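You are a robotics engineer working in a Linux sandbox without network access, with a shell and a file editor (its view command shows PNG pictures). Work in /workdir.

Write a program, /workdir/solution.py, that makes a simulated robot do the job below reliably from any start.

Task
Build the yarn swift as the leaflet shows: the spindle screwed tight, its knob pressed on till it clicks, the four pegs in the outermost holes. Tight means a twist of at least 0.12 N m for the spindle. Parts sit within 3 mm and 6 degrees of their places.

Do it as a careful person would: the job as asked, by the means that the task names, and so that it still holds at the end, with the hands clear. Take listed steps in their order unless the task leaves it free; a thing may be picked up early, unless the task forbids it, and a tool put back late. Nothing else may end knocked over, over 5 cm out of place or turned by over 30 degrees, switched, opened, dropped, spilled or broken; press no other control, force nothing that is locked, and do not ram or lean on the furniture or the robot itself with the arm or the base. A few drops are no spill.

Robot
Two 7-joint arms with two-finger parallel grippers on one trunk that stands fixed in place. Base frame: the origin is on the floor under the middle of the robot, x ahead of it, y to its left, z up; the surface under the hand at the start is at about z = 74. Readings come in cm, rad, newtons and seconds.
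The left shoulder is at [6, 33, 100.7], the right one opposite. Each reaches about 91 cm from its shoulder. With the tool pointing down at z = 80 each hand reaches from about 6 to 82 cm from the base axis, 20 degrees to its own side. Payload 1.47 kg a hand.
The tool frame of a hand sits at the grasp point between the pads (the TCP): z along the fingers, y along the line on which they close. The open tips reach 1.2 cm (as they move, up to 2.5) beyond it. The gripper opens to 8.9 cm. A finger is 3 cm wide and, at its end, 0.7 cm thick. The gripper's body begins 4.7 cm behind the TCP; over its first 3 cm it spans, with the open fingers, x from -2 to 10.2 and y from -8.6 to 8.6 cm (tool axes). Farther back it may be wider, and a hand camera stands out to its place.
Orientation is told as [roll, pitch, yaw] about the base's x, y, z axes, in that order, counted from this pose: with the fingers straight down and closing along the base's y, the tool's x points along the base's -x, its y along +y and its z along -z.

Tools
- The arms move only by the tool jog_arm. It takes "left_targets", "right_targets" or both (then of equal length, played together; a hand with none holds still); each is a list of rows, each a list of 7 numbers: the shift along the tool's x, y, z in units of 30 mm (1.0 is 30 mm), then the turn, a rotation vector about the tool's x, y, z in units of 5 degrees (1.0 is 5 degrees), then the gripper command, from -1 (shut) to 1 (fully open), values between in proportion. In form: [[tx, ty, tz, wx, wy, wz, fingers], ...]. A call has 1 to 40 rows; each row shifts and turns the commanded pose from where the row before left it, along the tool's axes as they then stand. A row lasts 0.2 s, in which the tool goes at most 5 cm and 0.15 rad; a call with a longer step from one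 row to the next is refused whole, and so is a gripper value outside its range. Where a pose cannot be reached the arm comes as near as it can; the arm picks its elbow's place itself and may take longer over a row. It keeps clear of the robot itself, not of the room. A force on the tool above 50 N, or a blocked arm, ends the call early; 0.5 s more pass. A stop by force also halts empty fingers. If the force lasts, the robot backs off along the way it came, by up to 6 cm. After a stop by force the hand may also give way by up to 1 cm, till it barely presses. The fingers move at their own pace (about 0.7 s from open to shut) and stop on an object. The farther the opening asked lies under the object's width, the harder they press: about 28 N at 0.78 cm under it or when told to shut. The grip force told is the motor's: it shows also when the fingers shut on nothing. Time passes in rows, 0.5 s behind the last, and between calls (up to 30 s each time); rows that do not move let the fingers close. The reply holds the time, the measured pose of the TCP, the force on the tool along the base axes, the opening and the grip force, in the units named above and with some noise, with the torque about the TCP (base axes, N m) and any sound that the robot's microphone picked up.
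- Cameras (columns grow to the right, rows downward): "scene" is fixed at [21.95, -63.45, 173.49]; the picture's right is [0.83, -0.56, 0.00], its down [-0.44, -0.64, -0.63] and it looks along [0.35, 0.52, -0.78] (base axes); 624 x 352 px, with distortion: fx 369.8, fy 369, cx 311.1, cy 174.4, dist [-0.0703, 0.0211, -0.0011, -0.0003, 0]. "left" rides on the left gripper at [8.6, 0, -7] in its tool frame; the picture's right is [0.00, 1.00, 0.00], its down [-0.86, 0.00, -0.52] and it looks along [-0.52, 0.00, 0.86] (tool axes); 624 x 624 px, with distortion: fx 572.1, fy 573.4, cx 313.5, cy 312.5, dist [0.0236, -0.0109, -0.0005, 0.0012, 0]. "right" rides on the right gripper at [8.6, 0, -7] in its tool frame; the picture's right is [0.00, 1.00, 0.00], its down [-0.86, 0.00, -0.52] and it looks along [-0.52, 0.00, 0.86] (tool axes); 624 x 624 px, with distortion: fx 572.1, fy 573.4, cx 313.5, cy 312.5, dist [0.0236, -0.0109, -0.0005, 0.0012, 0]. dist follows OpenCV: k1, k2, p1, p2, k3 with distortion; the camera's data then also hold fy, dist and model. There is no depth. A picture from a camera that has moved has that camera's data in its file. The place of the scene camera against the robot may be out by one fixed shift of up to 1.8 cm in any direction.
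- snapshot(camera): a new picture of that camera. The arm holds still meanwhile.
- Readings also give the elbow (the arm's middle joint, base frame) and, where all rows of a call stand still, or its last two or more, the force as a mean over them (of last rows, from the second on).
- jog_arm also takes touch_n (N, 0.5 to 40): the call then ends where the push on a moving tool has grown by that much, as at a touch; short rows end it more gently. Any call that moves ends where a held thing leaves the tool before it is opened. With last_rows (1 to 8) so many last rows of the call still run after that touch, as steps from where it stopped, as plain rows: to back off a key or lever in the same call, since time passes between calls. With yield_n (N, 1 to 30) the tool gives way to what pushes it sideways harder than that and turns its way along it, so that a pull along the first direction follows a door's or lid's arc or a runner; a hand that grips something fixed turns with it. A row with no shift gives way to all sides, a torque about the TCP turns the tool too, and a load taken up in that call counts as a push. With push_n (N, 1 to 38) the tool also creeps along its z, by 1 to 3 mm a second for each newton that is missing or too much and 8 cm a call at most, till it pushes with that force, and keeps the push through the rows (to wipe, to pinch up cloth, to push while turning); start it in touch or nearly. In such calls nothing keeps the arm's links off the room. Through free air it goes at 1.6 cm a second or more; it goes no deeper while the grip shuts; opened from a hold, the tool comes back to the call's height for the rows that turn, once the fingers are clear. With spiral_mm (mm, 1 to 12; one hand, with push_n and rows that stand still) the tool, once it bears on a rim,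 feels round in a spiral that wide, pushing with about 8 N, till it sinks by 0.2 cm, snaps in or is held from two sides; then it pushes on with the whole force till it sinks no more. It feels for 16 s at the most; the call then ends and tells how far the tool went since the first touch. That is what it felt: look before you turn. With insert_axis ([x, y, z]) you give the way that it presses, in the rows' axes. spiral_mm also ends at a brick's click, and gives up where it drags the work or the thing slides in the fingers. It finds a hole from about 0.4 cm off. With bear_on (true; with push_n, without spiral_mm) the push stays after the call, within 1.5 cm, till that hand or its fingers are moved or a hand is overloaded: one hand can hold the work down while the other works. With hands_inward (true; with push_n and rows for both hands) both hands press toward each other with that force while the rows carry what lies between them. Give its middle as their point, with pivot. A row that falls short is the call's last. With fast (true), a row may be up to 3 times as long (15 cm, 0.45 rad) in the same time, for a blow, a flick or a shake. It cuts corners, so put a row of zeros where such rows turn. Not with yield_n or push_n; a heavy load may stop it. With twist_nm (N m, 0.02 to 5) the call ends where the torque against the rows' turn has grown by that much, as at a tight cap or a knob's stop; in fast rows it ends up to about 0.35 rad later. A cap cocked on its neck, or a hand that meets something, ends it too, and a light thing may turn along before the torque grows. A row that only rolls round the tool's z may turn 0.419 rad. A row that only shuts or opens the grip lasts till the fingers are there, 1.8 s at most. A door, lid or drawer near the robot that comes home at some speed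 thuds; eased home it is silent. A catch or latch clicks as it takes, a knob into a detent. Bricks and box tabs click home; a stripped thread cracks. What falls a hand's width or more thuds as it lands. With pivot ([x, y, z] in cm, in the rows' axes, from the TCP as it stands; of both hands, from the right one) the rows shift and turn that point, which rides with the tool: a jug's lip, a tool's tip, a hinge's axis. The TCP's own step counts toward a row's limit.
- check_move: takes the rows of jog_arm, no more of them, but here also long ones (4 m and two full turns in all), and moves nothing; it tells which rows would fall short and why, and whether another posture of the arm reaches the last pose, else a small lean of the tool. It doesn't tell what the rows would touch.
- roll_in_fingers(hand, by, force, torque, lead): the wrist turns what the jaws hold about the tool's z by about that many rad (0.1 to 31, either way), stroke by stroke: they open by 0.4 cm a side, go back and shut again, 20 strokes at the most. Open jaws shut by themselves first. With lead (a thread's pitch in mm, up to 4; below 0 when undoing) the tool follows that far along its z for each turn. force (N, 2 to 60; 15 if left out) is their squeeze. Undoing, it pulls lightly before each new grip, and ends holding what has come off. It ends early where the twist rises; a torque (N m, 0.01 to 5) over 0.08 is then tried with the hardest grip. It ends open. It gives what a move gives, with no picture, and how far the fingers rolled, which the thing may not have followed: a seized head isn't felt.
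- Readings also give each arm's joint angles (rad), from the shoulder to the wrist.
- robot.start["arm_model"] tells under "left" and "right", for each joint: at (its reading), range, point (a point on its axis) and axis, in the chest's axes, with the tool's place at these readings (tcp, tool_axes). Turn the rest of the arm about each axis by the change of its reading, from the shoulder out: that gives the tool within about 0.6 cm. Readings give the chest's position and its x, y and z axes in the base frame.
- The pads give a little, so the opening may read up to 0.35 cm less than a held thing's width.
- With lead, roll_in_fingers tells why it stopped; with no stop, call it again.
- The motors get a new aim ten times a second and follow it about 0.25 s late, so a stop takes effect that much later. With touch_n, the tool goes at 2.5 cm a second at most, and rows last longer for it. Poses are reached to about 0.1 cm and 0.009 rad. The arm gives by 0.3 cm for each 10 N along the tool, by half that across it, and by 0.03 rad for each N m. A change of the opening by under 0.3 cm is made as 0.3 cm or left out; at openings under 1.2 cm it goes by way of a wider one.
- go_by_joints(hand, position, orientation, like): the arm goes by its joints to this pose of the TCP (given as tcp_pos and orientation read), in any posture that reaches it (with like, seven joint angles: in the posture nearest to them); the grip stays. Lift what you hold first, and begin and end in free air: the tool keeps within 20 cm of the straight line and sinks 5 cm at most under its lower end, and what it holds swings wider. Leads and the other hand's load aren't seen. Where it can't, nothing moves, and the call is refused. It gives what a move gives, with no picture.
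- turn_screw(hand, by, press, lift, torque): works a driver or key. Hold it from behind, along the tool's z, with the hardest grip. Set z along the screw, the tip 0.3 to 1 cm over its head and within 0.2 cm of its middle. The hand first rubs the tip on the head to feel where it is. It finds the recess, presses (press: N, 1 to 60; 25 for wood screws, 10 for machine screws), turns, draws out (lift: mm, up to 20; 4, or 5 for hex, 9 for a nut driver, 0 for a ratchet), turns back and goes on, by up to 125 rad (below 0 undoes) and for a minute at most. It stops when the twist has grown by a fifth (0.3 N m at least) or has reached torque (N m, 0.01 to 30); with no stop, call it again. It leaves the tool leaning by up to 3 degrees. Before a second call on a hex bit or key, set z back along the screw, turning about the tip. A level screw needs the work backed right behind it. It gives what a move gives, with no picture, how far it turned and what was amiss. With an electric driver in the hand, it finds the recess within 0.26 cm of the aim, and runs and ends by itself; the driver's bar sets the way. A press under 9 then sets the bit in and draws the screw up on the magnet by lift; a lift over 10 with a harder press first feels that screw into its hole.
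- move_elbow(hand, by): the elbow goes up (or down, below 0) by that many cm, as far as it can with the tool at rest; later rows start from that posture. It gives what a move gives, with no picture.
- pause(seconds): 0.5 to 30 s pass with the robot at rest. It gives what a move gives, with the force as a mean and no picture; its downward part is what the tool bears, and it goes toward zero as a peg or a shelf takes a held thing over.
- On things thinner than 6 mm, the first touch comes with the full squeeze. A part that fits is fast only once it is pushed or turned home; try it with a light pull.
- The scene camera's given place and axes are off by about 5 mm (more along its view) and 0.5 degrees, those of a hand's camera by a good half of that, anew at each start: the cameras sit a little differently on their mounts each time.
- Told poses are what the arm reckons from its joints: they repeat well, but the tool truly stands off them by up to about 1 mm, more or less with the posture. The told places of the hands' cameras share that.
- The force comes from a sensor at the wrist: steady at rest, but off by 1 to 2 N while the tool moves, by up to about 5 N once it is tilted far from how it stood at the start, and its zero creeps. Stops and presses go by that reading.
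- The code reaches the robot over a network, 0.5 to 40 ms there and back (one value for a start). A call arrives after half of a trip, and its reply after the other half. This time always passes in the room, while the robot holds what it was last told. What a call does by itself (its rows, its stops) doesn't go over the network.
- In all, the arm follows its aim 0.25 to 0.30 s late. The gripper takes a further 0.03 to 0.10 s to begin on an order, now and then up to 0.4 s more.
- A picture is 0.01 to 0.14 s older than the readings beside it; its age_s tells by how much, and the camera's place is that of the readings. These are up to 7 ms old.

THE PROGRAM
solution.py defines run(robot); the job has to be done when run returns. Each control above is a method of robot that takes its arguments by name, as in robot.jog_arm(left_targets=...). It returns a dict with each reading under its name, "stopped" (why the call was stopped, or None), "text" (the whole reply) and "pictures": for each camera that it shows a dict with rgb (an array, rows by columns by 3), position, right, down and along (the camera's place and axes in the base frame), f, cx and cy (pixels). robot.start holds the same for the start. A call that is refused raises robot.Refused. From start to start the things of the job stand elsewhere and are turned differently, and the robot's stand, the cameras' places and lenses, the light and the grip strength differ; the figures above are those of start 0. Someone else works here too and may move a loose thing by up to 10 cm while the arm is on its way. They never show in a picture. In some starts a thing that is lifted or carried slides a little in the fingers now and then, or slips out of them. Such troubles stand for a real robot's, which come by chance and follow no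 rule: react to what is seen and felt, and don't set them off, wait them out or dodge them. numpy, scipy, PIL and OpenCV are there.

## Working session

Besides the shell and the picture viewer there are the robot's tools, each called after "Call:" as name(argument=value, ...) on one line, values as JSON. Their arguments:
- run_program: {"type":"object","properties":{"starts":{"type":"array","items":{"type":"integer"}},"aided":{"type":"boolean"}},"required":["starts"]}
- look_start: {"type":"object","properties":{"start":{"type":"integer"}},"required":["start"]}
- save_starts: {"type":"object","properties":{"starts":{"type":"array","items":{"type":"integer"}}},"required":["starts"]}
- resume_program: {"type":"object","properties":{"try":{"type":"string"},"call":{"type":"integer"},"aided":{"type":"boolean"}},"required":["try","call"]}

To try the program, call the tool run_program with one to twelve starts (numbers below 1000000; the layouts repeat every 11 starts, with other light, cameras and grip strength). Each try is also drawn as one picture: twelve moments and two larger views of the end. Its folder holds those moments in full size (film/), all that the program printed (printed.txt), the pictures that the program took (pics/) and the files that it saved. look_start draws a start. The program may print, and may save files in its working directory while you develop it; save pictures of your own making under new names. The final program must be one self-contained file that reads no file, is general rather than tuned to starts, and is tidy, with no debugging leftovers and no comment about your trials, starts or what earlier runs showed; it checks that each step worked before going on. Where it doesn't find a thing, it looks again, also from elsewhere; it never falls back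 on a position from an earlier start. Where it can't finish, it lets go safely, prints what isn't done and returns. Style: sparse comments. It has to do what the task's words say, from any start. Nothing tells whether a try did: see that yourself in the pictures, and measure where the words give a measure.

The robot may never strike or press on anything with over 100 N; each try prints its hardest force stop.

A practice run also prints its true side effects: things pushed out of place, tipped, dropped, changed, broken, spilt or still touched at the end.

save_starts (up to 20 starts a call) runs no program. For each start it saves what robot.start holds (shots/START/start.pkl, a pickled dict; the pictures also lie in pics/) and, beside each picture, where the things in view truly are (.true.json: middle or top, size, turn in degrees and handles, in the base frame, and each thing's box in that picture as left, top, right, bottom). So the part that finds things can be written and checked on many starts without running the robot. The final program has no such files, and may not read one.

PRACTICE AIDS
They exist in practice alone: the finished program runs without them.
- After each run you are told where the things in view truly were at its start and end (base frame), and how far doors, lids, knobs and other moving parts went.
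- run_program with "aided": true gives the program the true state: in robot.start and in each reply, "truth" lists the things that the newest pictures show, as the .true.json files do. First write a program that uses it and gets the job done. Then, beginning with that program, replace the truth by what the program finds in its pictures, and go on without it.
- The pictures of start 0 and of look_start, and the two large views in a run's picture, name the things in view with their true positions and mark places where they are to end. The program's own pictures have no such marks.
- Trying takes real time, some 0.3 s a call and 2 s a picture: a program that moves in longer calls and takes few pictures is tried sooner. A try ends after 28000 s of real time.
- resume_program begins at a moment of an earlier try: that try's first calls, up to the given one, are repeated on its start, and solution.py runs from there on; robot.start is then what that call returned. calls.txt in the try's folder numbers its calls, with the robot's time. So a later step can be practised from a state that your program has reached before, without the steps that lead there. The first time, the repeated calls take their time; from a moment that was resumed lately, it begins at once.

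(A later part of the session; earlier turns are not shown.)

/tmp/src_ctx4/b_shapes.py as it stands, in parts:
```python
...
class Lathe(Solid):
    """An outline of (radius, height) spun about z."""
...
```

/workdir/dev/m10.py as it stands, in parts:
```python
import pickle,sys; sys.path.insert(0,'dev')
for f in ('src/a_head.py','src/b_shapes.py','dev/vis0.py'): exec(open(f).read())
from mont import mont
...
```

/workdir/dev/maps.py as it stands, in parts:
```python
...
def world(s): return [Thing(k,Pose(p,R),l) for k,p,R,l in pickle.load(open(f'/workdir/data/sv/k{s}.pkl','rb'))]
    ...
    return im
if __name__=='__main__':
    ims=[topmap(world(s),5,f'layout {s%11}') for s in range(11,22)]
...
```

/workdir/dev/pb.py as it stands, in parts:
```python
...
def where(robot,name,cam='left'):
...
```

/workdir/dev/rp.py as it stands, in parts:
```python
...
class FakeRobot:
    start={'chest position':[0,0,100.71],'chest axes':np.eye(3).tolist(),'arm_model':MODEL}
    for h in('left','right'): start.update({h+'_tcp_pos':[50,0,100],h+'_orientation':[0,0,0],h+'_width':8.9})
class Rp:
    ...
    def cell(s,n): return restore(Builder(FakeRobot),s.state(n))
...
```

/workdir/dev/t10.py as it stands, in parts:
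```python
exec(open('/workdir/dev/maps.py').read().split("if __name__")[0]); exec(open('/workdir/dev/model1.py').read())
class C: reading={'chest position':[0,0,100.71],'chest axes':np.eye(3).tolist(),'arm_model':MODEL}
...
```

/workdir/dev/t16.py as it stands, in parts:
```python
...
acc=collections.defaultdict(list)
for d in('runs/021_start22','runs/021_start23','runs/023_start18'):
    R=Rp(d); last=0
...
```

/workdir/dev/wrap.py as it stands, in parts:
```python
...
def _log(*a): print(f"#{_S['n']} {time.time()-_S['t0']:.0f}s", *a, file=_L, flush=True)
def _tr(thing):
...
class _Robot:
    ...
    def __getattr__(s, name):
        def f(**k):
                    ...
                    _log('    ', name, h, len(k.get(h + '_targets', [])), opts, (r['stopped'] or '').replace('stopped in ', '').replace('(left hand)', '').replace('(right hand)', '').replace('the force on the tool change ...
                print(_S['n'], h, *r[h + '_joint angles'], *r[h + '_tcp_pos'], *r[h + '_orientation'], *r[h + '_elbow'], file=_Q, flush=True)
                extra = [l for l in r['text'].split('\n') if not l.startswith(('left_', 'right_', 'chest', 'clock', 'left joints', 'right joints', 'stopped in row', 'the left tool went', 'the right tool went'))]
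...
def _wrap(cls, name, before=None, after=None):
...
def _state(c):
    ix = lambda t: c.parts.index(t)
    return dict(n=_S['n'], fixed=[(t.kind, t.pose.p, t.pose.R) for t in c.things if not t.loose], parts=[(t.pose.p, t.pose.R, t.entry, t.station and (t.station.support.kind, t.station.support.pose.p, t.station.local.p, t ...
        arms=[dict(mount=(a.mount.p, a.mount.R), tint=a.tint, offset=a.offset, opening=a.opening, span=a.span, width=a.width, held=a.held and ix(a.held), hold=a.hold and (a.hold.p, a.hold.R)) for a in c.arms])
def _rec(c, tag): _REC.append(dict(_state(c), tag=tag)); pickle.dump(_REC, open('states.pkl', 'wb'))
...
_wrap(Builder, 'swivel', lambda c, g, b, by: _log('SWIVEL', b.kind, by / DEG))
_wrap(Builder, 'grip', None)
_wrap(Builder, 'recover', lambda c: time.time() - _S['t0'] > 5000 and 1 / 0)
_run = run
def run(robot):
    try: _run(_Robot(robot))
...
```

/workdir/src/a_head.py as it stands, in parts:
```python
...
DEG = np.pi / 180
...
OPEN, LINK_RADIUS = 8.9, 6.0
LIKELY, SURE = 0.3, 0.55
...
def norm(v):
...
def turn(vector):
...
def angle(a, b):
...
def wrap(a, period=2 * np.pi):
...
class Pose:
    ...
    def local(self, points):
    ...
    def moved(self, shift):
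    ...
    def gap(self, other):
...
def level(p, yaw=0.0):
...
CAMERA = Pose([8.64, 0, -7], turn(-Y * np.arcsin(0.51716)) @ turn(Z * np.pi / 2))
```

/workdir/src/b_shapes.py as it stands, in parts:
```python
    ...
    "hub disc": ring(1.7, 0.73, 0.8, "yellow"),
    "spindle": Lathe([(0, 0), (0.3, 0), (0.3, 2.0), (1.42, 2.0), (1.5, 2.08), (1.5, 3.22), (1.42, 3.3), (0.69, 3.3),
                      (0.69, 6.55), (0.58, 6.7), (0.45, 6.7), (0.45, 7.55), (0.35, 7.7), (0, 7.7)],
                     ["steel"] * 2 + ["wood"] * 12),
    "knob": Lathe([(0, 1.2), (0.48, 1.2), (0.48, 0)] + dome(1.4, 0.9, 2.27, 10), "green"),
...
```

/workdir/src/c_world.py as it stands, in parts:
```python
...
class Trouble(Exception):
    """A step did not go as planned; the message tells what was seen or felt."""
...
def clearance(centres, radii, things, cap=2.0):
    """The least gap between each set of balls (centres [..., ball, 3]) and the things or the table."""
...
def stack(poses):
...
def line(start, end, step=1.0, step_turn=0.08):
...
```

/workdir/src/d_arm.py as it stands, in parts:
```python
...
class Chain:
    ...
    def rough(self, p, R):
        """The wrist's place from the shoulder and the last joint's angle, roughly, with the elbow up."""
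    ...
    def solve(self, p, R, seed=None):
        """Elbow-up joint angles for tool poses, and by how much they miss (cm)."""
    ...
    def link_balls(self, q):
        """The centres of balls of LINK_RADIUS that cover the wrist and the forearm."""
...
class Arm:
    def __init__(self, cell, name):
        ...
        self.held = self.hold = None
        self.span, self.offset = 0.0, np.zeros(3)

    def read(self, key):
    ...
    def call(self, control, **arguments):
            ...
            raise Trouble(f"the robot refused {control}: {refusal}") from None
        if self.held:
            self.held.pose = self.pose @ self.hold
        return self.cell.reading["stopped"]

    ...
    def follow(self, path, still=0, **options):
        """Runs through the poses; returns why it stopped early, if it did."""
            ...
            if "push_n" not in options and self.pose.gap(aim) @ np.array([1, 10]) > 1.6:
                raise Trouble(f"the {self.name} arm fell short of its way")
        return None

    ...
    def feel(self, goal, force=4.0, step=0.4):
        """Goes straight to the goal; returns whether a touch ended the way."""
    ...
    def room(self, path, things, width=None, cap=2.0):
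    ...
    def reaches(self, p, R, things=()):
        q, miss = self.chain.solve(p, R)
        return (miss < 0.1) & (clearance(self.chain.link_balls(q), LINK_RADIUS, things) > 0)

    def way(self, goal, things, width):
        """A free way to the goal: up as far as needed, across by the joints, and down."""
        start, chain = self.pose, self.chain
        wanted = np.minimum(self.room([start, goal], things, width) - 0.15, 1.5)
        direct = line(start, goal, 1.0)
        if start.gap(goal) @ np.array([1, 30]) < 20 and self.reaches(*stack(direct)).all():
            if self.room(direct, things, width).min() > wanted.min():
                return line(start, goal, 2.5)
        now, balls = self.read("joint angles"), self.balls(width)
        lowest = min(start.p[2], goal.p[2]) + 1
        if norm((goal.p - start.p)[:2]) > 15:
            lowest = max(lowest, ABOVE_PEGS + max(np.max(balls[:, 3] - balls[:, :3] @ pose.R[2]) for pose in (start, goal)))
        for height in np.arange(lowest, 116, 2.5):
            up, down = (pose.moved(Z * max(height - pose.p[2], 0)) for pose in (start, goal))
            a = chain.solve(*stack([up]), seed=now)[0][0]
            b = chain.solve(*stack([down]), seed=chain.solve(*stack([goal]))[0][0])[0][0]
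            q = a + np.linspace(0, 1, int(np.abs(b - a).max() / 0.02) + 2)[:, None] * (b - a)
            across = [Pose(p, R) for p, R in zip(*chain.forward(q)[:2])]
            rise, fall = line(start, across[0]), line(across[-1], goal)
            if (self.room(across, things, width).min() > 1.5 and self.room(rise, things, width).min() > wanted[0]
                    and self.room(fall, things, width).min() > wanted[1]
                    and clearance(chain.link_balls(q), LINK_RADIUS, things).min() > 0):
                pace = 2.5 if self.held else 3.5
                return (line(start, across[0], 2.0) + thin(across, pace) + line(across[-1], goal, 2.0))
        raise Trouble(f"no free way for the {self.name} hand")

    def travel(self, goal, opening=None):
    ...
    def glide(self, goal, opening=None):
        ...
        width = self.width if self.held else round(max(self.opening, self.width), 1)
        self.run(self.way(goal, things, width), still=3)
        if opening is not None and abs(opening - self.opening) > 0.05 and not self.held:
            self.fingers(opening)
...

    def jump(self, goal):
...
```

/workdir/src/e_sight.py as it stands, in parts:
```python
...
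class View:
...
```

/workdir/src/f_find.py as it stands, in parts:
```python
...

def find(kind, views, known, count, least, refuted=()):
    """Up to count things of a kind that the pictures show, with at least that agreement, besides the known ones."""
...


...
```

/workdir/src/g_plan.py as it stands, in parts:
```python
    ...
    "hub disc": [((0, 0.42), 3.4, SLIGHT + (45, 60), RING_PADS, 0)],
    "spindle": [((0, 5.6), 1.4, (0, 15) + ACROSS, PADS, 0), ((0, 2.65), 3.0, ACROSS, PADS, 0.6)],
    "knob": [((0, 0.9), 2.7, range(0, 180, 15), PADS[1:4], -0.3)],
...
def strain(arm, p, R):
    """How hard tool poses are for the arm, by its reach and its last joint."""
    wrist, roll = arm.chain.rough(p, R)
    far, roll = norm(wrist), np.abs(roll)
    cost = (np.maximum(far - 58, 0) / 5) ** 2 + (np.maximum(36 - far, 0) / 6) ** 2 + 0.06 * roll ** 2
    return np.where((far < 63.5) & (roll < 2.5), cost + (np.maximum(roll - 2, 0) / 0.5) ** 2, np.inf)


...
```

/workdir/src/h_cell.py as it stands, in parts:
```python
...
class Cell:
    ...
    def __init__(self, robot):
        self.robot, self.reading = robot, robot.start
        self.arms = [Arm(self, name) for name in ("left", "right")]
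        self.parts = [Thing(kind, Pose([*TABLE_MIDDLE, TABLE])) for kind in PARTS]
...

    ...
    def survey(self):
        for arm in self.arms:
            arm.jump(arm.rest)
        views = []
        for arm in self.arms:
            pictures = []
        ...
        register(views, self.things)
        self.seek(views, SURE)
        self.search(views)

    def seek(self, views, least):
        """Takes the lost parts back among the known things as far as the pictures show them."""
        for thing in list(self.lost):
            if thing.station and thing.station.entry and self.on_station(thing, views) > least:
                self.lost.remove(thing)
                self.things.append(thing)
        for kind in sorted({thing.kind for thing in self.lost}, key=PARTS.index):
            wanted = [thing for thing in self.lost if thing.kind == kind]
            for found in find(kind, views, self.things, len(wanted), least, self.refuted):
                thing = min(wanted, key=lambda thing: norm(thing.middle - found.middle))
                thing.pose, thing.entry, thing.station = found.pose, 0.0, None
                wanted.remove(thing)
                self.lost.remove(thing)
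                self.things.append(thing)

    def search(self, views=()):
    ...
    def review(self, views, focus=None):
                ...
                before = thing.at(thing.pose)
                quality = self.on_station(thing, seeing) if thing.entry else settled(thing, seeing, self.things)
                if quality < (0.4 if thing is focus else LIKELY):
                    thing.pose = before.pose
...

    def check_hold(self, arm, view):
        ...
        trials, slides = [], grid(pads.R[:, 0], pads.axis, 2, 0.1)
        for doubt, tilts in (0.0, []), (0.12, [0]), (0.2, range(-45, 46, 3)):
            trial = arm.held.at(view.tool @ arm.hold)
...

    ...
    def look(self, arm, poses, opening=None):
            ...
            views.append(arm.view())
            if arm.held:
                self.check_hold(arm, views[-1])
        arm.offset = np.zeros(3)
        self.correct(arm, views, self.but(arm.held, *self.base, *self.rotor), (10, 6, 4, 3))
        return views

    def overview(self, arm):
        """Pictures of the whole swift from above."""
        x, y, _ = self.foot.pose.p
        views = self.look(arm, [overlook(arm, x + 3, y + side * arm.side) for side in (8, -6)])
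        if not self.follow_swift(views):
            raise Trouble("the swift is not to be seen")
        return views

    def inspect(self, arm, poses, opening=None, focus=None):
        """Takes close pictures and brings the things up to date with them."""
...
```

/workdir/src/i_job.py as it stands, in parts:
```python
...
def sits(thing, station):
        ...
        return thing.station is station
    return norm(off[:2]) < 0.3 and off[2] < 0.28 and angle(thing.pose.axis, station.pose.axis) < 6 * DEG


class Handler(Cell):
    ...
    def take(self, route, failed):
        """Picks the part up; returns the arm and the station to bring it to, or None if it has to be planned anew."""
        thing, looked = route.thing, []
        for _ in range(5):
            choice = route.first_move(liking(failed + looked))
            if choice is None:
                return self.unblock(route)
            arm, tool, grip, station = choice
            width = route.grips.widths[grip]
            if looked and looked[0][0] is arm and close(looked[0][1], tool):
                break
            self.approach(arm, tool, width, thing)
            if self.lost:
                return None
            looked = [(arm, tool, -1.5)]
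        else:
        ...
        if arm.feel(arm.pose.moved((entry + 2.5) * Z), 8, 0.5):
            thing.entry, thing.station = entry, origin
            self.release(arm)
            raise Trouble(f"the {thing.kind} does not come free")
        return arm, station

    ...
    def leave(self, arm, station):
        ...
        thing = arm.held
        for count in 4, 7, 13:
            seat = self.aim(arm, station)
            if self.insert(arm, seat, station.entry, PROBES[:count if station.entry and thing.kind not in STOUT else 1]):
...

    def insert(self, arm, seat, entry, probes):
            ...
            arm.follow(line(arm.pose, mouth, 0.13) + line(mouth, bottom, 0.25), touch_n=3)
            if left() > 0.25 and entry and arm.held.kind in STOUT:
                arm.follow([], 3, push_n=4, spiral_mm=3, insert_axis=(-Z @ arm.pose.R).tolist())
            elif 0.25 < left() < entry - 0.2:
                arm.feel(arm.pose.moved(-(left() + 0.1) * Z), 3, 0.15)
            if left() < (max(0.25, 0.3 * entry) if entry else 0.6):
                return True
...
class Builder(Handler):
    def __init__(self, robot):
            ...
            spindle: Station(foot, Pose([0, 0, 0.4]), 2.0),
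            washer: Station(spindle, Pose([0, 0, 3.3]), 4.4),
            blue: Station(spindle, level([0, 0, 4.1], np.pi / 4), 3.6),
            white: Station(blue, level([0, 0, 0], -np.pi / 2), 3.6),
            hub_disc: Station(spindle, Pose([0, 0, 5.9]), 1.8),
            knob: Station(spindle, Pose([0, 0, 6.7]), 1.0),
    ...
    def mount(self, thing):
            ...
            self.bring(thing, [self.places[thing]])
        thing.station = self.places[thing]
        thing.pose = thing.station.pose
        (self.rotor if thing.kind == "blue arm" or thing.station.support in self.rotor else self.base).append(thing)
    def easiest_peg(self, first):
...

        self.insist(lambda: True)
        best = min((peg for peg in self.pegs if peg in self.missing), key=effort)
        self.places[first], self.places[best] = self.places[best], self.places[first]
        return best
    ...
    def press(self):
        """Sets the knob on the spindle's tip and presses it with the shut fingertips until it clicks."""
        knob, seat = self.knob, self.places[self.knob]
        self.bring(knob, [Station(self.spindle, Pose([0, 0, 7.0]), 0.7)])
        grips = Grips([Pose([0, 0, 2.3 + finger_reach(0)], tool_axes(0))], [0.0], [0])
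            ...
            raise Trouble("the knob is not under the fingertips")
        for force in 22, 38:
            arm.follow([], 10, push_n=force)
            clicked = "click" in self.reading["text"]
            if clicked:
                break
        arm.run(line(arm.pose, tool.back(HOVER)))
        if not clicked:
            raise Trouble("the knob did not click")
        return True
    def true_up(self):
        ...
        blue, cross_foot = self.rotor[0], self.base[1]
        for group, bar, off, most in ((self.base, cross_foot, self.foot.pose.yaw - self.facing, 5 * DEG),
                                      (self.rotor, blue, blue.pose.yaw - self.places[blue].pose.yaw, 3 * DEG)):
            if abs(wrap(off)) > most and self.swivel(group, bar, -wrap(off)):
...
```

View /workdir/v/a.png

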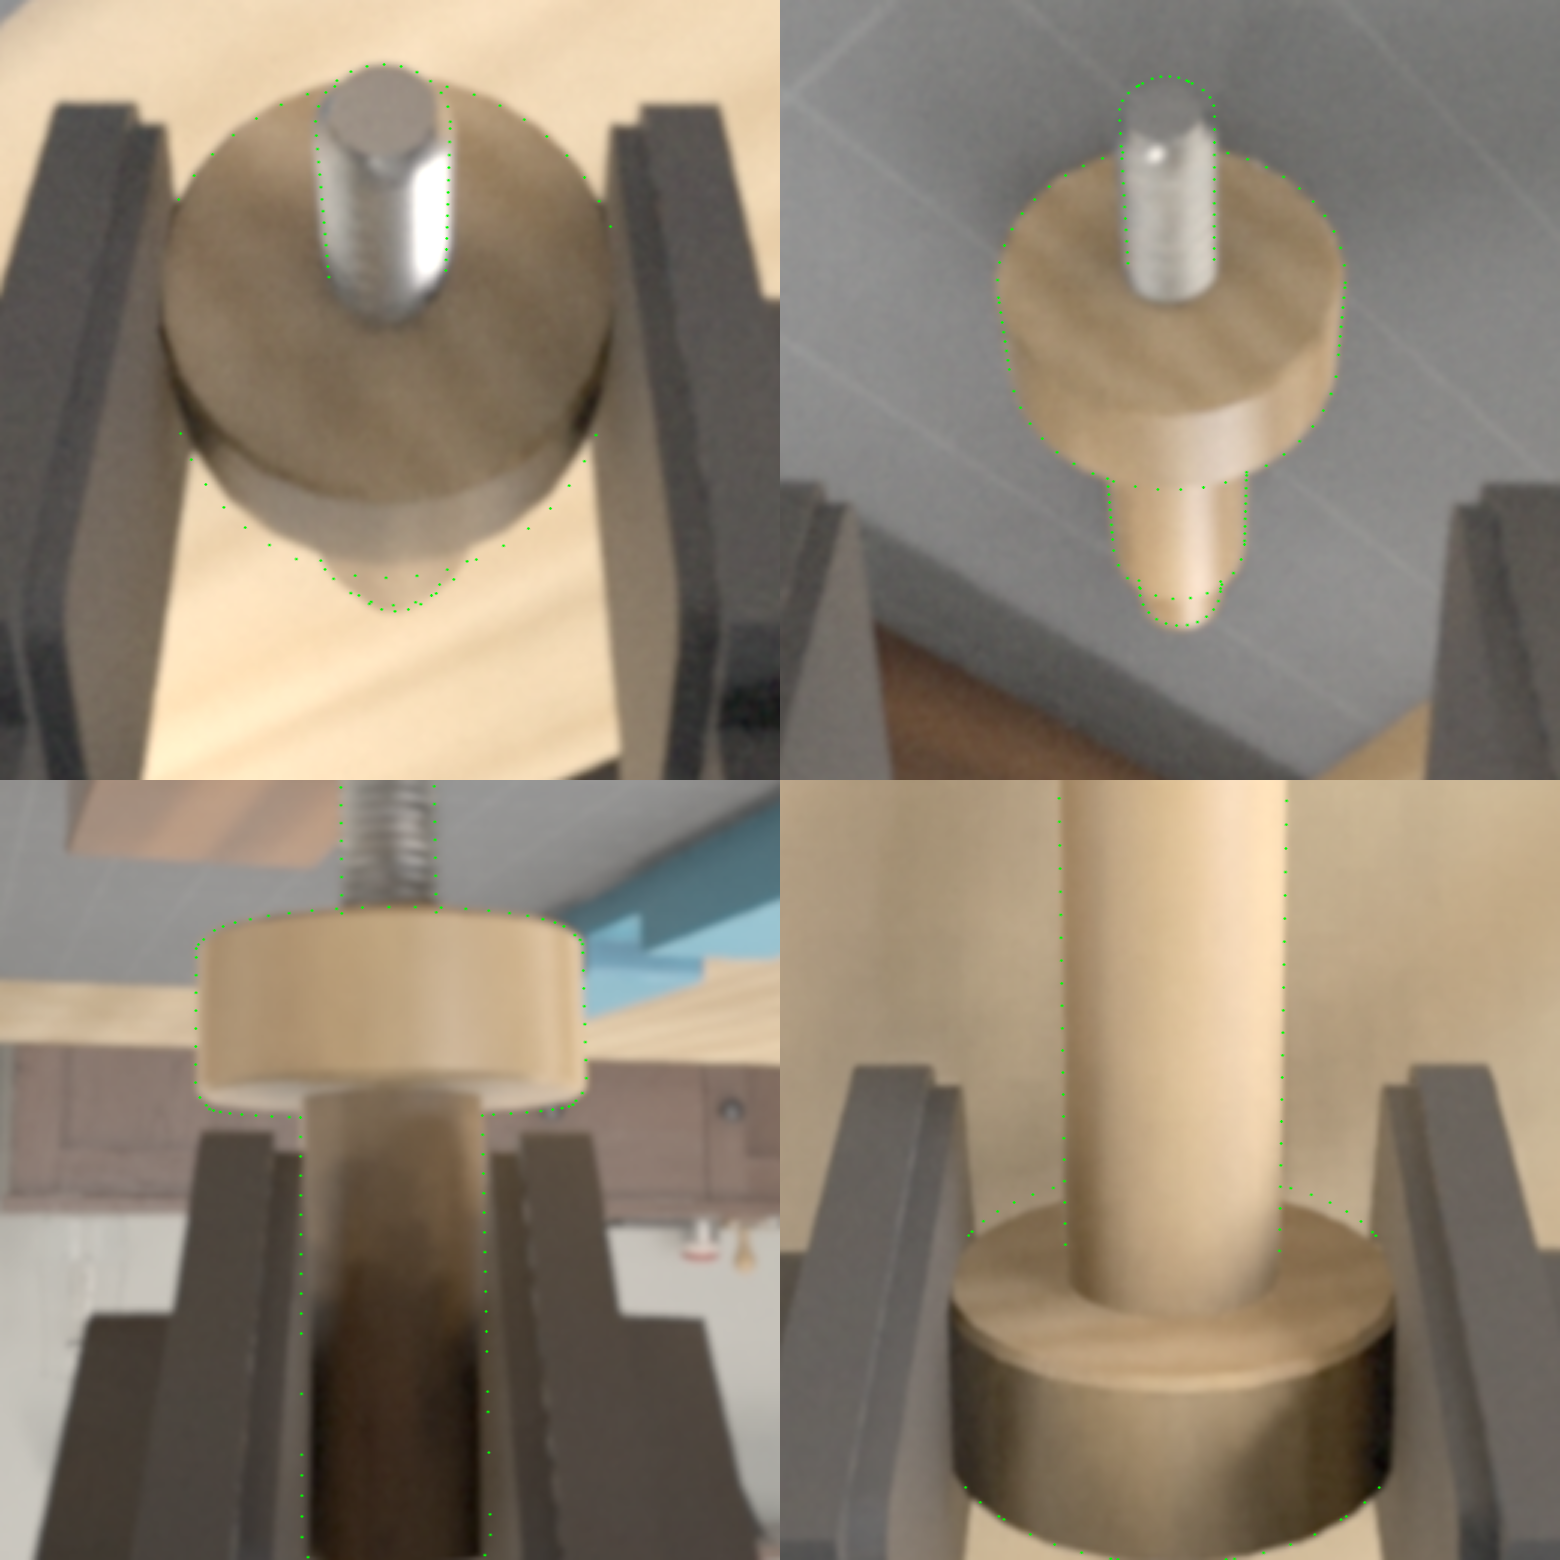

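```bash
cd /workdir && rm -rf /tmp/src_ctx5 && cp -r src /tmp/src_ctx5 && cat > /tmp/p.py <<'E'
import sys
def patch(f, pairs):
    p='/workdir/src/'+f; s=open(p).read()
    for a,b in pairs:
        assert s.count(a)==1,(f,s.count(a),a[:70])
        s=s.replace(a,b)
    open(p,'w').write(s)
E
python3 - <<'E'
import sys; sys.path.insert(0,'/tmp')
from p import patch
patch('b_shapes.py',[('''    "spindle": Lathe([(0, 0), (0.3, 0), (0.3, 2.0), (1.42, 2.0), (1.5, 2.08), (1.5, 3.22), (1.42, 3.3), (0.69, 3.3),
                      (0.69, 6.55), (0.58, 6.7), (0.45, 6.7), (0.45, 7.55), (0.35, 7.7), (0, 7.7)],
                     ["steel"] * 2 + ["wood"] * 12),''','''    "spindle": Lathe([(0, 0), (0.27, 0), (0.37, 0.12), (0.37, 2.0), (1.5, 2.0), (1.5, 3.13), (1.43, 3.2), (0.7, 3.2),
                      (0.7, 6.55), (0.58, 6.7), (0.45, 6.7), (0.45, 7.6), (0.35, 7.7), (0, 7.7)],
                     ["steel"] * 3 + ["wood"] * 11),''')])
patch('d_arm.py',[
('''        self.span, self.offset = 0.0, np.zeros(3)
''','''        self.span, self.offset, self.balked = 0.0, np.zeros(3), []
'''),
('''        if self.held:
            self.held.pose = self.pose @ self.hold
''','''        self.cell.heard += self.cell.reading["text"].partition("heard:")[2]
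        if self.held:
            self.held.pose = self.pose @ self.hold
'''),
('''                raise Trouble(f"the {self.name} arm fell short of its way")''','''                return f"the {self.name} arm fell short of its way"'''),
('''        q, miss = self.chain.solve(p, R)
        return (miss < 0.1) & (clearance(self.chain.link_balls(q), LINK_RADIUS, things) > 0)
''','''        q, miss = self.chain.solve(p, R)
        for pose in self.balked:
            miss[(norm(p - pose.p) < 5) & (np.sum(R * pose.R, (1, 2)) > 2.9)] = np.inf
        return (miss < 0.1) & (clearance(self.chain.link_balls(q), LINK_RADIUS, things) > 0)

    def corner(self, pose, height, things, width):
        """How far to back out of a pose before going straight up: that place, and the room on this way."""
        wanted, ways = min(self.room([pose], things, width)[0] - 0.15, 1.5), []
        for back in 0, 2.5, 5, 10:
            corner = pose.back(back)
            path = line(pose, corner) + line(corner, corner.moved(Z * max(height - corner.p[2], 0)))
            ways.append((corner, min(self.room(path, things, width).min(), wanted)))
            if ways[-1][1] >= wanted:
                break
        return max(ways, key=lambda way: way[1])
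'''),
('''        """A free way to the goal: up as far as needed, across by the joints, and down."""''',
'''        """A free way to the goal, or None: up as far as needed, across by the joints, and down."""'''),
('''        for height in np.arange(lowest, 116, 2.5):
            up, down = (pose.moved(Z * max(height - pose.p[2], 0)) for pose in (start, goal))
''','''        (out, room_out), (into, room_into) = (self.corner(pose, lowest, things, width) for pose in (start, goal))
        for height in np.arange(lowest, 119, 2.5) if room_into >= min(wanted[1], 0.2) else ():
            up, down = (pose.moved(Z * max(height - pose.p[2], 0)) for pose in (out, into))
'''),
('''            b = chain.solve(*stack([down]), seed=chain.solve(*stack([goal]))[0][0])[0][0]
''','''            b = chain.solve(*stack([down]), seed=chain.solve(*stack([goal]))[0][0])[0][0]
'''),
('''            rise, fall = line(start, across[0]), line(across[-1], goal)
            if (self.room(across, things, width).min() > 1.5 and self.room(rise, things, width).min() > wanted[0]
                    and self.room(fall, things, width).min() > wanted[1]
                    and clearance(chain.link_balls(q), LINK_RADIUS, things).min() > 0):
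                pace = 2.5 if self.held else 3.5
                return (line(start, across[0], 2.0) + thin(across, pace) + line(across[-1], goal, 2.0))
        raise Trouble(f"no free way for the {self.name} hand")
''','''            legs = (line(out, across[0]), room_out - 0.15), (across, 1.5), (line(across[-1], into), room_into - 0.15)
            if (all(self.room(leg, things, width).min() > room for leg, room in legs)
                    and clearance(chain.link_balls(q), LINK_RADIUS, things).min() > 0):
                corners = [start, out, across[0]], [across[-1], into, goal]
                rise, fall = ([pose for a, b in zip(three, three[1:]) if sum(a.gap(b)) > 0 for pose in line(a, b, 2.0)]
                              for three in corners)
                return rise + thin(across, 2.5 if self.held else 3.5) + fall
        return None
'''),
('''        self.run(self.way(goal, things, width), still=3)
''','''        path = self.way(goal, things, width)
        stopped = self.follow(path, still=3) if path else f"there is no free way for the {self.name} hand"
        if stopped:
            self.balked.append(goal)
            self.feel(self.pose.moved(Z * max(102 - self.pose.p[2], 0)), 10, 2.0)
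            if self.pose.p[2] > 97 and not self.held:
                self.jump(self.rest)
            raise Trouble(stopped)
'''),
])
patch('g_plan.py',[
('''((0, 2.65), 3.0, ACROSS''','''((0, 2.6), 3.0, ACROSS'''),
('''    """How hard tool poses are for the arm, by its reach and its last joint."""
    wrist, roll = arm.chain.rough(p, R)
    far, roll = norm(wrist), np.abs(roll)
    cost = (np.maximum(far - 58, 0) / 5) ** 2 + (np.maximum(36 - far, 0) / 6) ** 2 + 0.06 * roll ** 2
    return np.where((far < 63.5) & (roll < 2.5), cost + (np.maximum(roll - 2, 0) / 0.5) ** 2, np.inf)
''','''    """How hard tool poses are for the arm, by its reach, its last joint and the other arm's base."""
    wrist, roll = arm.chain.rough(p, R)
    far, roll = norm(wrist), np.abs(roll)
    apart = norm((p - 25 * R[..., 2] - arm.chain.shoulder * [1, -1, 1])[..., :2])
    cost = sum((np.maximum(excess, 0) / scale) ** 2
               for excess, scale in ((far - 58, 5), (36 - far, 6), (roll - 2, 0.5), (30 - apart, 6)))
    return np.where((far < 63.5) & (roll < 2.5) & (apart > 22), cost + 0.06 * roll ** 2, np.inf)
'''),
])
patch('f_find.py',[
('''def find(kind, views''','''def shifted(knob, views, known):
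    """Fits the knob's place alone; returns how well the pictures agree, unless it has rolled."""
    motion = fit([knob], views, [0.5, 0.5, 0.1, 1e-4, 1e-4, 1e-4], (12, 8, 5, 3), known)
    return agreement(knob, views, known) * (norm(motion.p) < 0.7)


def find(kind, views'''),
])
patch('h_cell.py',[
('''        self.robot, self.reading = robot, robot.start
''','''        self.robot, self.reading, self.heard = robot, robot.start, ""
'''),
('''                quality = self.on_station(thing, seeing) if thing.entry else settled(thing, seeing, self.things)
''','''                refit = shifted if thing.kind == "knob" else settled
                quality = self.on_station(thing, seeing) if thing.entry else refit(thing, seeing, self.things)
'''),
('''(0.0, []), (0.12, [0]), (0.2, range''','''(0.0, []), (0.14, [0]), (0.24, range'''),
('''        self.seek(views, SURE)
        return views''','''        self.seek(views, SURE)
        return views

    def examine(self, knob):
        """Looks at the knob from three sides to tell which way it faces."""
        options = []
        for lean, arm in itertools.product((0, 15 * DEG, 30 * DEG), self.arms):
            outward = knob.middle - arm.chain.shoulder
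            frames = [tool_axes(np.arctan2(outward[1], outward[0]) + np.pi, lean) @ turn(Z * roll) for roll in (-2, 0, 2)]
            poses = [Pose(knob.middle - R @ CAMERA([0, 0, 26]), R) for R in frames]
            p, R = stack(poses)
            good = np.isfinite(strain(arm, p, R)) & arm.reaches(p, R, self.things) & (arm.room(poses, self.things, OPEN) > 1)
            options.append((good.sum() - lean - 0.01 * norm(outward), arm, list(itertools.compress(poses, good))))
        _, arm, poses = max(options, key=lambda option: option[0])
        if poses:
            views = self.inspect(arm, poses, OPEN, knob)
            if knob in self.things:
                knob.pose = knob_facing(knob, [view.shaded() for view in views], self.but(knob))'''),
])
patch('i_job.py',[
('''    return norm(off[:2]) < 0.3 and''','''    return norm(off[:2]) < 0.5 and'''),
('''            if arm.held:
                stations = waypoints(arm.held, self.things)
                costs = [self.stance(arm, station)[0] + station.cost for station in stations]
                if not np.isfinite(min(costs, default=np.inf)):
                    raise Trouble(f"there is no place to put the {arm.held.kind} down")
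                self.leave(arm, stations[np.argmin(costs)])
        self.search()
''','''            if arm.held:
                self.leave(arm, self.refuge(arm))
        self.search()

    def refuge(self, arm):
        """Where the held part can be put down; if the fingers reach past it, from a little above the table."""
        spots = waypoints(arm.held, self.things)
        for lift in 0, 0.5, 1.2, 2.5:
            stations = [Station(spot.support, spot.local.moved(lift * Z), spot.entry, spot.cost) for spot in spots
                        if not lift or spot.support.kind == "board"]
            costs = [self.stance(arm, station)[0] + station.cost + 3 * (station.entry > 0) for station in stations]
            if np.isfinite(min(costs, default=np.inf)):
                return stations[np.argmin(costs)]
        raise Trouble(f"there is no place to put the {arm.held.kind} down")
'''),
('''        thing, looked = route.thing, []
        for _ in range(5):
            choice =''','''        thing, looked = route.thing, []
        if thing.kind == "knob" and not thing.entry:
            self.examine(thing)
        for _ in range(5):
            if self.lost or any(sits(thing, goal) for goal in route.goals):
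                return None
            choice ='''),
('''            self.approach(arm, tool, width, thing)
            if self.lost:
                return None
''','''            self.approach(arm, tool, width, thing)
'''),
('''            thing.entry, thing.station = entry, origin
            self.release(arm)
            raise Trouble(f"the {thing.kind} does not come free")
''','''            arm.feel(tool)
            thing.entry, thing.station = entry, origin
            self.release(arm)
            raise Trouble(f"the {thing.kind} does not come free")
        self.heard = ""
'''),
('''        for count in 4, 7, 13:
''','''        for count in (4, 7) if thing.kind == "knob" else (4, 7, 13):
'''),
('''            if left() > 0.25 and entry and arm.held.kind in STOUT:
                arm.follow([], 3, push_n=4, spiral_mm=3, insert_axis=(-Z @ arm.pose.R).tolist())
            elif 0.25 < left() < entry - 0.2:
                arm.feel(arm.pose.moved(-(left() + 0.1) * Z), 3, 0.15)
''','''            if entry and arm.held.kind in STOUT:
                for _ in range(3):
                    before = left()
                    if before > 0.25:
                        arm.feel(arm.pose.moved(-(before + 0.1) * Z), 6, 0.2)
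                    if left() > max(before - 0.15, 0.35):
                        arm.follow([], 3, push_n=4, spiral_mm=3, insert_axis=(-Z @ arm.pose.R).tolist())
                        break
            elif 0.25 < left() < entry - 0.2:
                arm.feel(arm.pose.moved(-(left() + 0.1) * Z), 3, 0.15)
'''),
('''Pose([0, 0, 3.3]), 4.4),''','''Pose([0, 0, 3.2]), 4.5),'''),
('''level([0, 0, 4.1], np.pi / 4), 3.6),''','''level([0, 0, 3.97], np.pi / 4), 3.7),'''),
('''-np.pi / 2), 3.6),''','''-np.pi / 2), 3.7),'''),
('''Pose([0, 0, 5.9]), 1.8),''','''Pose([0, 0, 5.77]), 1.9),'''),
('''        thing.station = self.places[thing]
        thing.pose =''','''        for arm in self.arms:
            arm.balked.clear()
        thing.station = self.places[thing]
        thing.pose ='''),
('''        self.insist(lambda: True)
        best = min((peg for peg in self.pegs if peg in self.missing), key=effort)
''','''        best = min((peg for peg in self.pegs if peg in self.free), key=effort, default=first)
'''),
('''Pose([0, 0, 7.0]), 0.7)])''','''Pose([0, 0, 6.85]), 0.85)])'''),
('''        for force in 22, 38:
            arm.follow([], 10, push_n=force)
            clicked = "click" in self.reading["text"]
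            if clicked:
                break
        arm.run(line(arm.pose, tool.back(HOVER)))
        if not clicked:
''','''        for force in 16, 24, 32, 38:
            if not clicked():
                arm.follow([], 10, push_n=force, yield_n=2)
        arm.follow(line(arm.pose, arm.pose.back(HOVER)))
        arm.run(line(arm.pose, tool.back(HOVER)))
        if not clicked():
'''),
('''        knob, seat = self.knob, self.places[self.knob]
''','''        def clicked():
            return "snap" in self.heard or "click" in self.heard

        knob, seat = self.knob, self.places[self.knob]
'''),
('''((self.base, cross_foot, self.foot.pose.yaw - self.facing, 5 * DEG),
                                      (self.rotor, blue, blue.pose.yaw - self.places[blue].pose.yaw, 3 * DEG)):''',
'''((self.base + self.rotor, cross_foot, self.foot.pose.yaw - self.facing, 5 * DEG),
                                      (self.rotor, blue, blue.pose.yaw - self.places[blue].pose.yaw, 4 * DEG)):'''),
])
E
python3 - <<'E'
s=open('/workdir/dev/wrap.py').read()
s=s.replace("_wrap(Builder, 'grip', None)","_wrap(Builder, 'grip', None)\n_wrap(Builder, 'refuge', None, lambda r, x, c, a: _log('  REFUGE', r.support.kind, r.pose.p))\n_wrap(Cell, 'examine', None, lambda r, x, c, k: (_rec(c, 'examine'), _log('  EXAMINED', k.middle, _tr(k))))\n_wrap(Arm, 'glide', None)")
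s=s.replace("rotor=[ix(t) for t in c.rotor],","rotor=[ix(t) for t in c.rotor], reading={k: v for k, v in c.reading.items() if k.startswith(('left_', 'right_'))},")
open('/workdir/dev/wrap.py','w').write(s)
E
cat > dev/t18.py <<'E'
exec(open('/workdir/dev/rp.py').read())
R=Rp('runs/021_start22')
for m,truth,sets in((397,81,[(372,374),(374,383),(374,383,402),(376,381,400),(378,386,395),(388,392,397),(400,402),(372,400,381)]),(338,84,[(328,332,336),(330,334,338),(334,342,346),(328,340,348),(350,354,346)]),(310,143,[(308,310)])):
  for ns in sets:
    c=R.cell(m); vs=[R.view(n,True).shaded() for n in ns]; k=c.knob; t0=time.time(); ref=k.pose
    q0=shifted(k,vs,c.things); k.pose=knob_facing(k,vs,c.but(k))
    print(ns,[(round(angle(v.pose.p-k.middle,Z)/DEG),round(np.arctan2(*(v.pose.p-k.middle)[1::-1])/DEG)) for v in vs],f'q {q0:.2f} tilt {angle(k.pose.axis,Z)/DEG:.0f}/{truth} off {angle(k.pose.axis,ref.axis)/DEG:.0f} {time.time()-t0:.0f}s')
E
OMP_NUM_THREADS=1 python3 dev/t18.py
```

```text
(372, 374) [(36, 151), (40, 115)] q 0.68 tilt 57/81 off 40 1s
(374, 383) [(40, 114), (26, -36)] q 0.63 tilt 80/81 off 11 1s
(374, 383, 402) [(40, 115), (26, -37), (40, 114)] q 0.63 tilt 80/81 off 10 1s
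(376, 381, 400) [(46, 94), (26, 17), (36, 151)] q 0.63 tilt 81/81 off 1 1s
(378, 386, 395) [(54, 66), (46, 139), (35, 59)] q 0.65 tilt 55/81 off 31 1s
(388, 392, 397) [(55, 113), (58, 65), (39, 21)] q 0.62 tilt 52/81 off 31 1s
(400, 402) [(37, 150), (41, 115)] q 0.68 tilt 0/81 off 81 1s
(372, 400, 381) [(36, 150), (36, 151), (26, 17)] q 0.59 tilt 83/81 off 2 1s
(328, 332, 336) [(45, 81), (45, 39), (31, -35)] q 0.68 tilt 82/84 off 3 1s
(330, 334, 338) [(43, 46), (42, 2), (23, -90)] q 0.71 tilt 80/84 off 12 1s
(334, 342, 346) [(43, 1), (44, 47), (54, 37)] q 0.72 tilt 50/84 off 59 1s
(328, 340, 348) [(46, 81), (46, 83), (52, 65)] q 0.68 tilt 55/84 off 39 1s
(350, 354, 346) [(51, 31), (37, 5), (54, 37)] q 0.78 tilt 53/84 off 64 1s
(308, 310) [(40, 111), (45, 79)] q 0.61 tilt 137/143 off 1 1s
```

```bash
cd /workdir && cat > dev/t19.py <<'E'
exec(open('/workdir/dev/rp.py').read()); exec(open('/workdir/dev/maps.py').read().split("if __name__")[0].replace("exec(open","0 and exec(open"))
def setq(c,line):
    w=line.split(); h=w[1]; x=list(map(float,w[2:])); c.reading=dict(c.reading); c.reading.update({h+'_joint angles':x[:7],h+'_tcp_pos':x[7:10],h+'_orientation':x[10:13],h+'_elbow':x[13:16]})
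R=Rp('runs/023_start18'); c=R.cell(717); setq(c,[l for l in open(R.dir+'/q.txt') if 'right' in l][-1]); a=c.arms[1]; c.reading['right_width']=4.5
for goal in a.rest,overlook(a,68,4):
    p=a.way(goal,c.things,4.5); print(p and (len(p),a.room(p,c.things,4.5).min(),max(x.gap(y)[0] for x,y in zip([a.pose]+p,p)),max(x.gap(y)[1] for x,y in zip([a.pose]+p,p))),a.room([a.pose],c.things,4.5))
R=Rp('runs/021_start22'); c=R.cell(475); t0=time.time(); s=c.refuge(c.arms[1]); print(s.support.kind,s.pose.p,s.pose.axis,time.time()-t0)
for s in range(11,22):
    c=Builder(FakeRobot); c.things[:]=world(s); k=next(t for t in c.things if t.kind=='knob')
    def inspect(arm,poses,o,f): print(s%11,k.middle,arm.name,[(round(angle(p(CAMERA.p)-k.middle,Z)/DEG),round(np.arctan2(*(p(CAMERA.p)-k.middle)[1::-1])/DEG),round(p.p[2])) for p in poses]); c.things.remove(k)
    c.inspect=inspect; c.examine(k)
E
OMP_NUM_THREADS=1 python3 dev/t19.py 2>&1 | tail -20; cat dev/maps.py | head -8 | cut -c1-200
```

```text
pics 145 59
(34, np.float64(-0.006472682952880948), np.float64(3.4580548689374724), np.float64(0.04026600610044419)) [0.08]
(14, np.float64(-0.006472682952880948), np.float64(3.447182981029914), np.float64(0.03203746376964703)) [0.08]
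board [ 42.56 -10.83  74.49] [-0.  0.  1.] 0.9543600082397461
0 [ 62.39 -48.69  75.2 ] right [(31, 99, 90), (31, -16, 90), (31, -130, 90)]
1 [ 81.08 -36.79  76.06] right [(51, 140, 88), (1, -3, 92), (51, -145, 88)]
2 [ 68.38 -26.22  76.03] right [(31, 121, 91), (31, 6, 91), (31, -108, 91)]
3 [ 68.61 -36.69  75.25] right [(31, 111, 91), (31, -3, 91), (31, -118, 91)]
4 [ 68.7  -28.53  76.05] right [(31, 119, 91), (31, 4, 91), (31, -111, 91)]
5 [ 70.1  -22.53  76.05] right [(40, 142, 90), (16, 9, 92), (40, -123, 90)]
6 [ 66.93 -42.17  76.03] right [(31, 106, 91), (31, -9, 91), (31, -123, 91)]
7 [ 63.54 -27.46  76.05] right [(31, 120, 91), (31, 5, 91), (31, -109, 91)]
8 [ 79.23 -12.11  76.05] right [(51, 158, 88), (1, 16, 92), (51, -127, 88)]
9 [ 71.38 -27.02  76.05] right [(40, 138, 90), (16, 5, 92), (40, -127, 90)]
10 [ 68.08 -18.25  76.06] right [(31, 128, 91), (31, 13, 91), (31, -101, 91)]
exec(open('/workdir/dev/lib.py').read())
COL={'wood':(120,170,220),'dark':(40,60,100),'blue':(220,140,40),'white':(250,250,250),'yellow':(0,220,240),'green':(40,160,40),'pink':(200,120,240),'red':(30,30,220),'grey':(110,110,110),'steel':(160
def world(s): return [Thing(k,Pose(p,R),l) for k,p,R,l in pickle.load(open(f'/workdir/data/sv/k{s}.pkl','rb'))]
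def topmap(things,sc=5,title=''):
    im=np.full((75*sc,136*sc,3),(60,90,110),np.uint8)
    def uv(p): return np.round(np.c_[(68-p[:,1])*sc,(103-p[:,0])*sc]).astype(np.int32)
    for t in sorted(things,key=lambda t:(t.kind!='board',t.pose(t.shape.points)[:,2].max())):
        for paint in np.unique(t.shape.paint):
```

```bash
cd /workdir && cat > dev/sum.py <<'E'
import sys,glob,re
for a in sys.argv[1:]:
  for d in sorted(glob.glob(f'/workdir/runs/{a}*')):
    print('==',d.split('/')[-1]); steps=[]; probes=0; out=[]; last=''
    for l in open(d+'/log.txt'):
        w=l.split(); l=l.rstrip()
        if len(w)<3 or not l.startswith('#'): out.append(l[:150]); continue
        if w[2]=='BRING': kind=l.split('BRING ')[1].split(' [')[0]; steps.append(f"{kind.replace(' ','_')}{w[0]}")
        elif w[2]=='plan' and l.endswith('via') and not steps[-1].endswith('v'): steps[-1]+='v'
        elif w[2]=='insert': probes=0
        elif w[2]=='jog_arm' and "'touch_n': 3}" in l: probes+=1
        elif w[2]=='jog_arm' and "'push_n': 4" in l: steps[-1]+='s'
        elif w[2]=='jog_arm' and "'push_n': 7" in l: steps[-1]+='t' if 'torque' not in l else 'T'
        elif w[2]=='inserted': steps[-1]+=f'/{probes}' if probes>1 else ''
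        elif w[2]=='hold':
            m=re.findall(r'\[([^\]]*)\]',l); 
            if max(abs(float(x)) for x in m[0].split())>.15 or max(abs(float(x)) for x in m[2].split())>3: out.append(l[:150])
        elif w[2] in('TROUBLE','LOSE','NOT','REFUGE','EXAMINED','SWIVEL','trued','END','Traceback') or w[2]=='FOUND' and int(w[0][1:])>36 or w[2]=='TEXT' and 'snap' not in l:
            k=' '.join(w[2:])
            if w[2]=='TEXT': k='TEXT '+l[l.find('heard') if 'heard' in l else l.find('short')-60:][:110]
            if k!=last: out.append(w[0]+' '+(w[1]+' ' if w[2]=='END' else '')+k[:130])
            last=k
        elif w[2]=='TEXT': steps[-1]+='!'
    print(' '.join(steps)); print('\n'.join(out[:45]))
E
python3 dev/sum.py 023; python3 dev/build.py wrap
```

```text
== 023_start18
2140 lines
Traceback (most recent call last):
  File "/workdir/dev/sum.py", line 23, in <module>
    elif w[2]=='TEXT': steps[-1]+='!'
                       ~~~~~^^^^
IndexError: list index out of range
```

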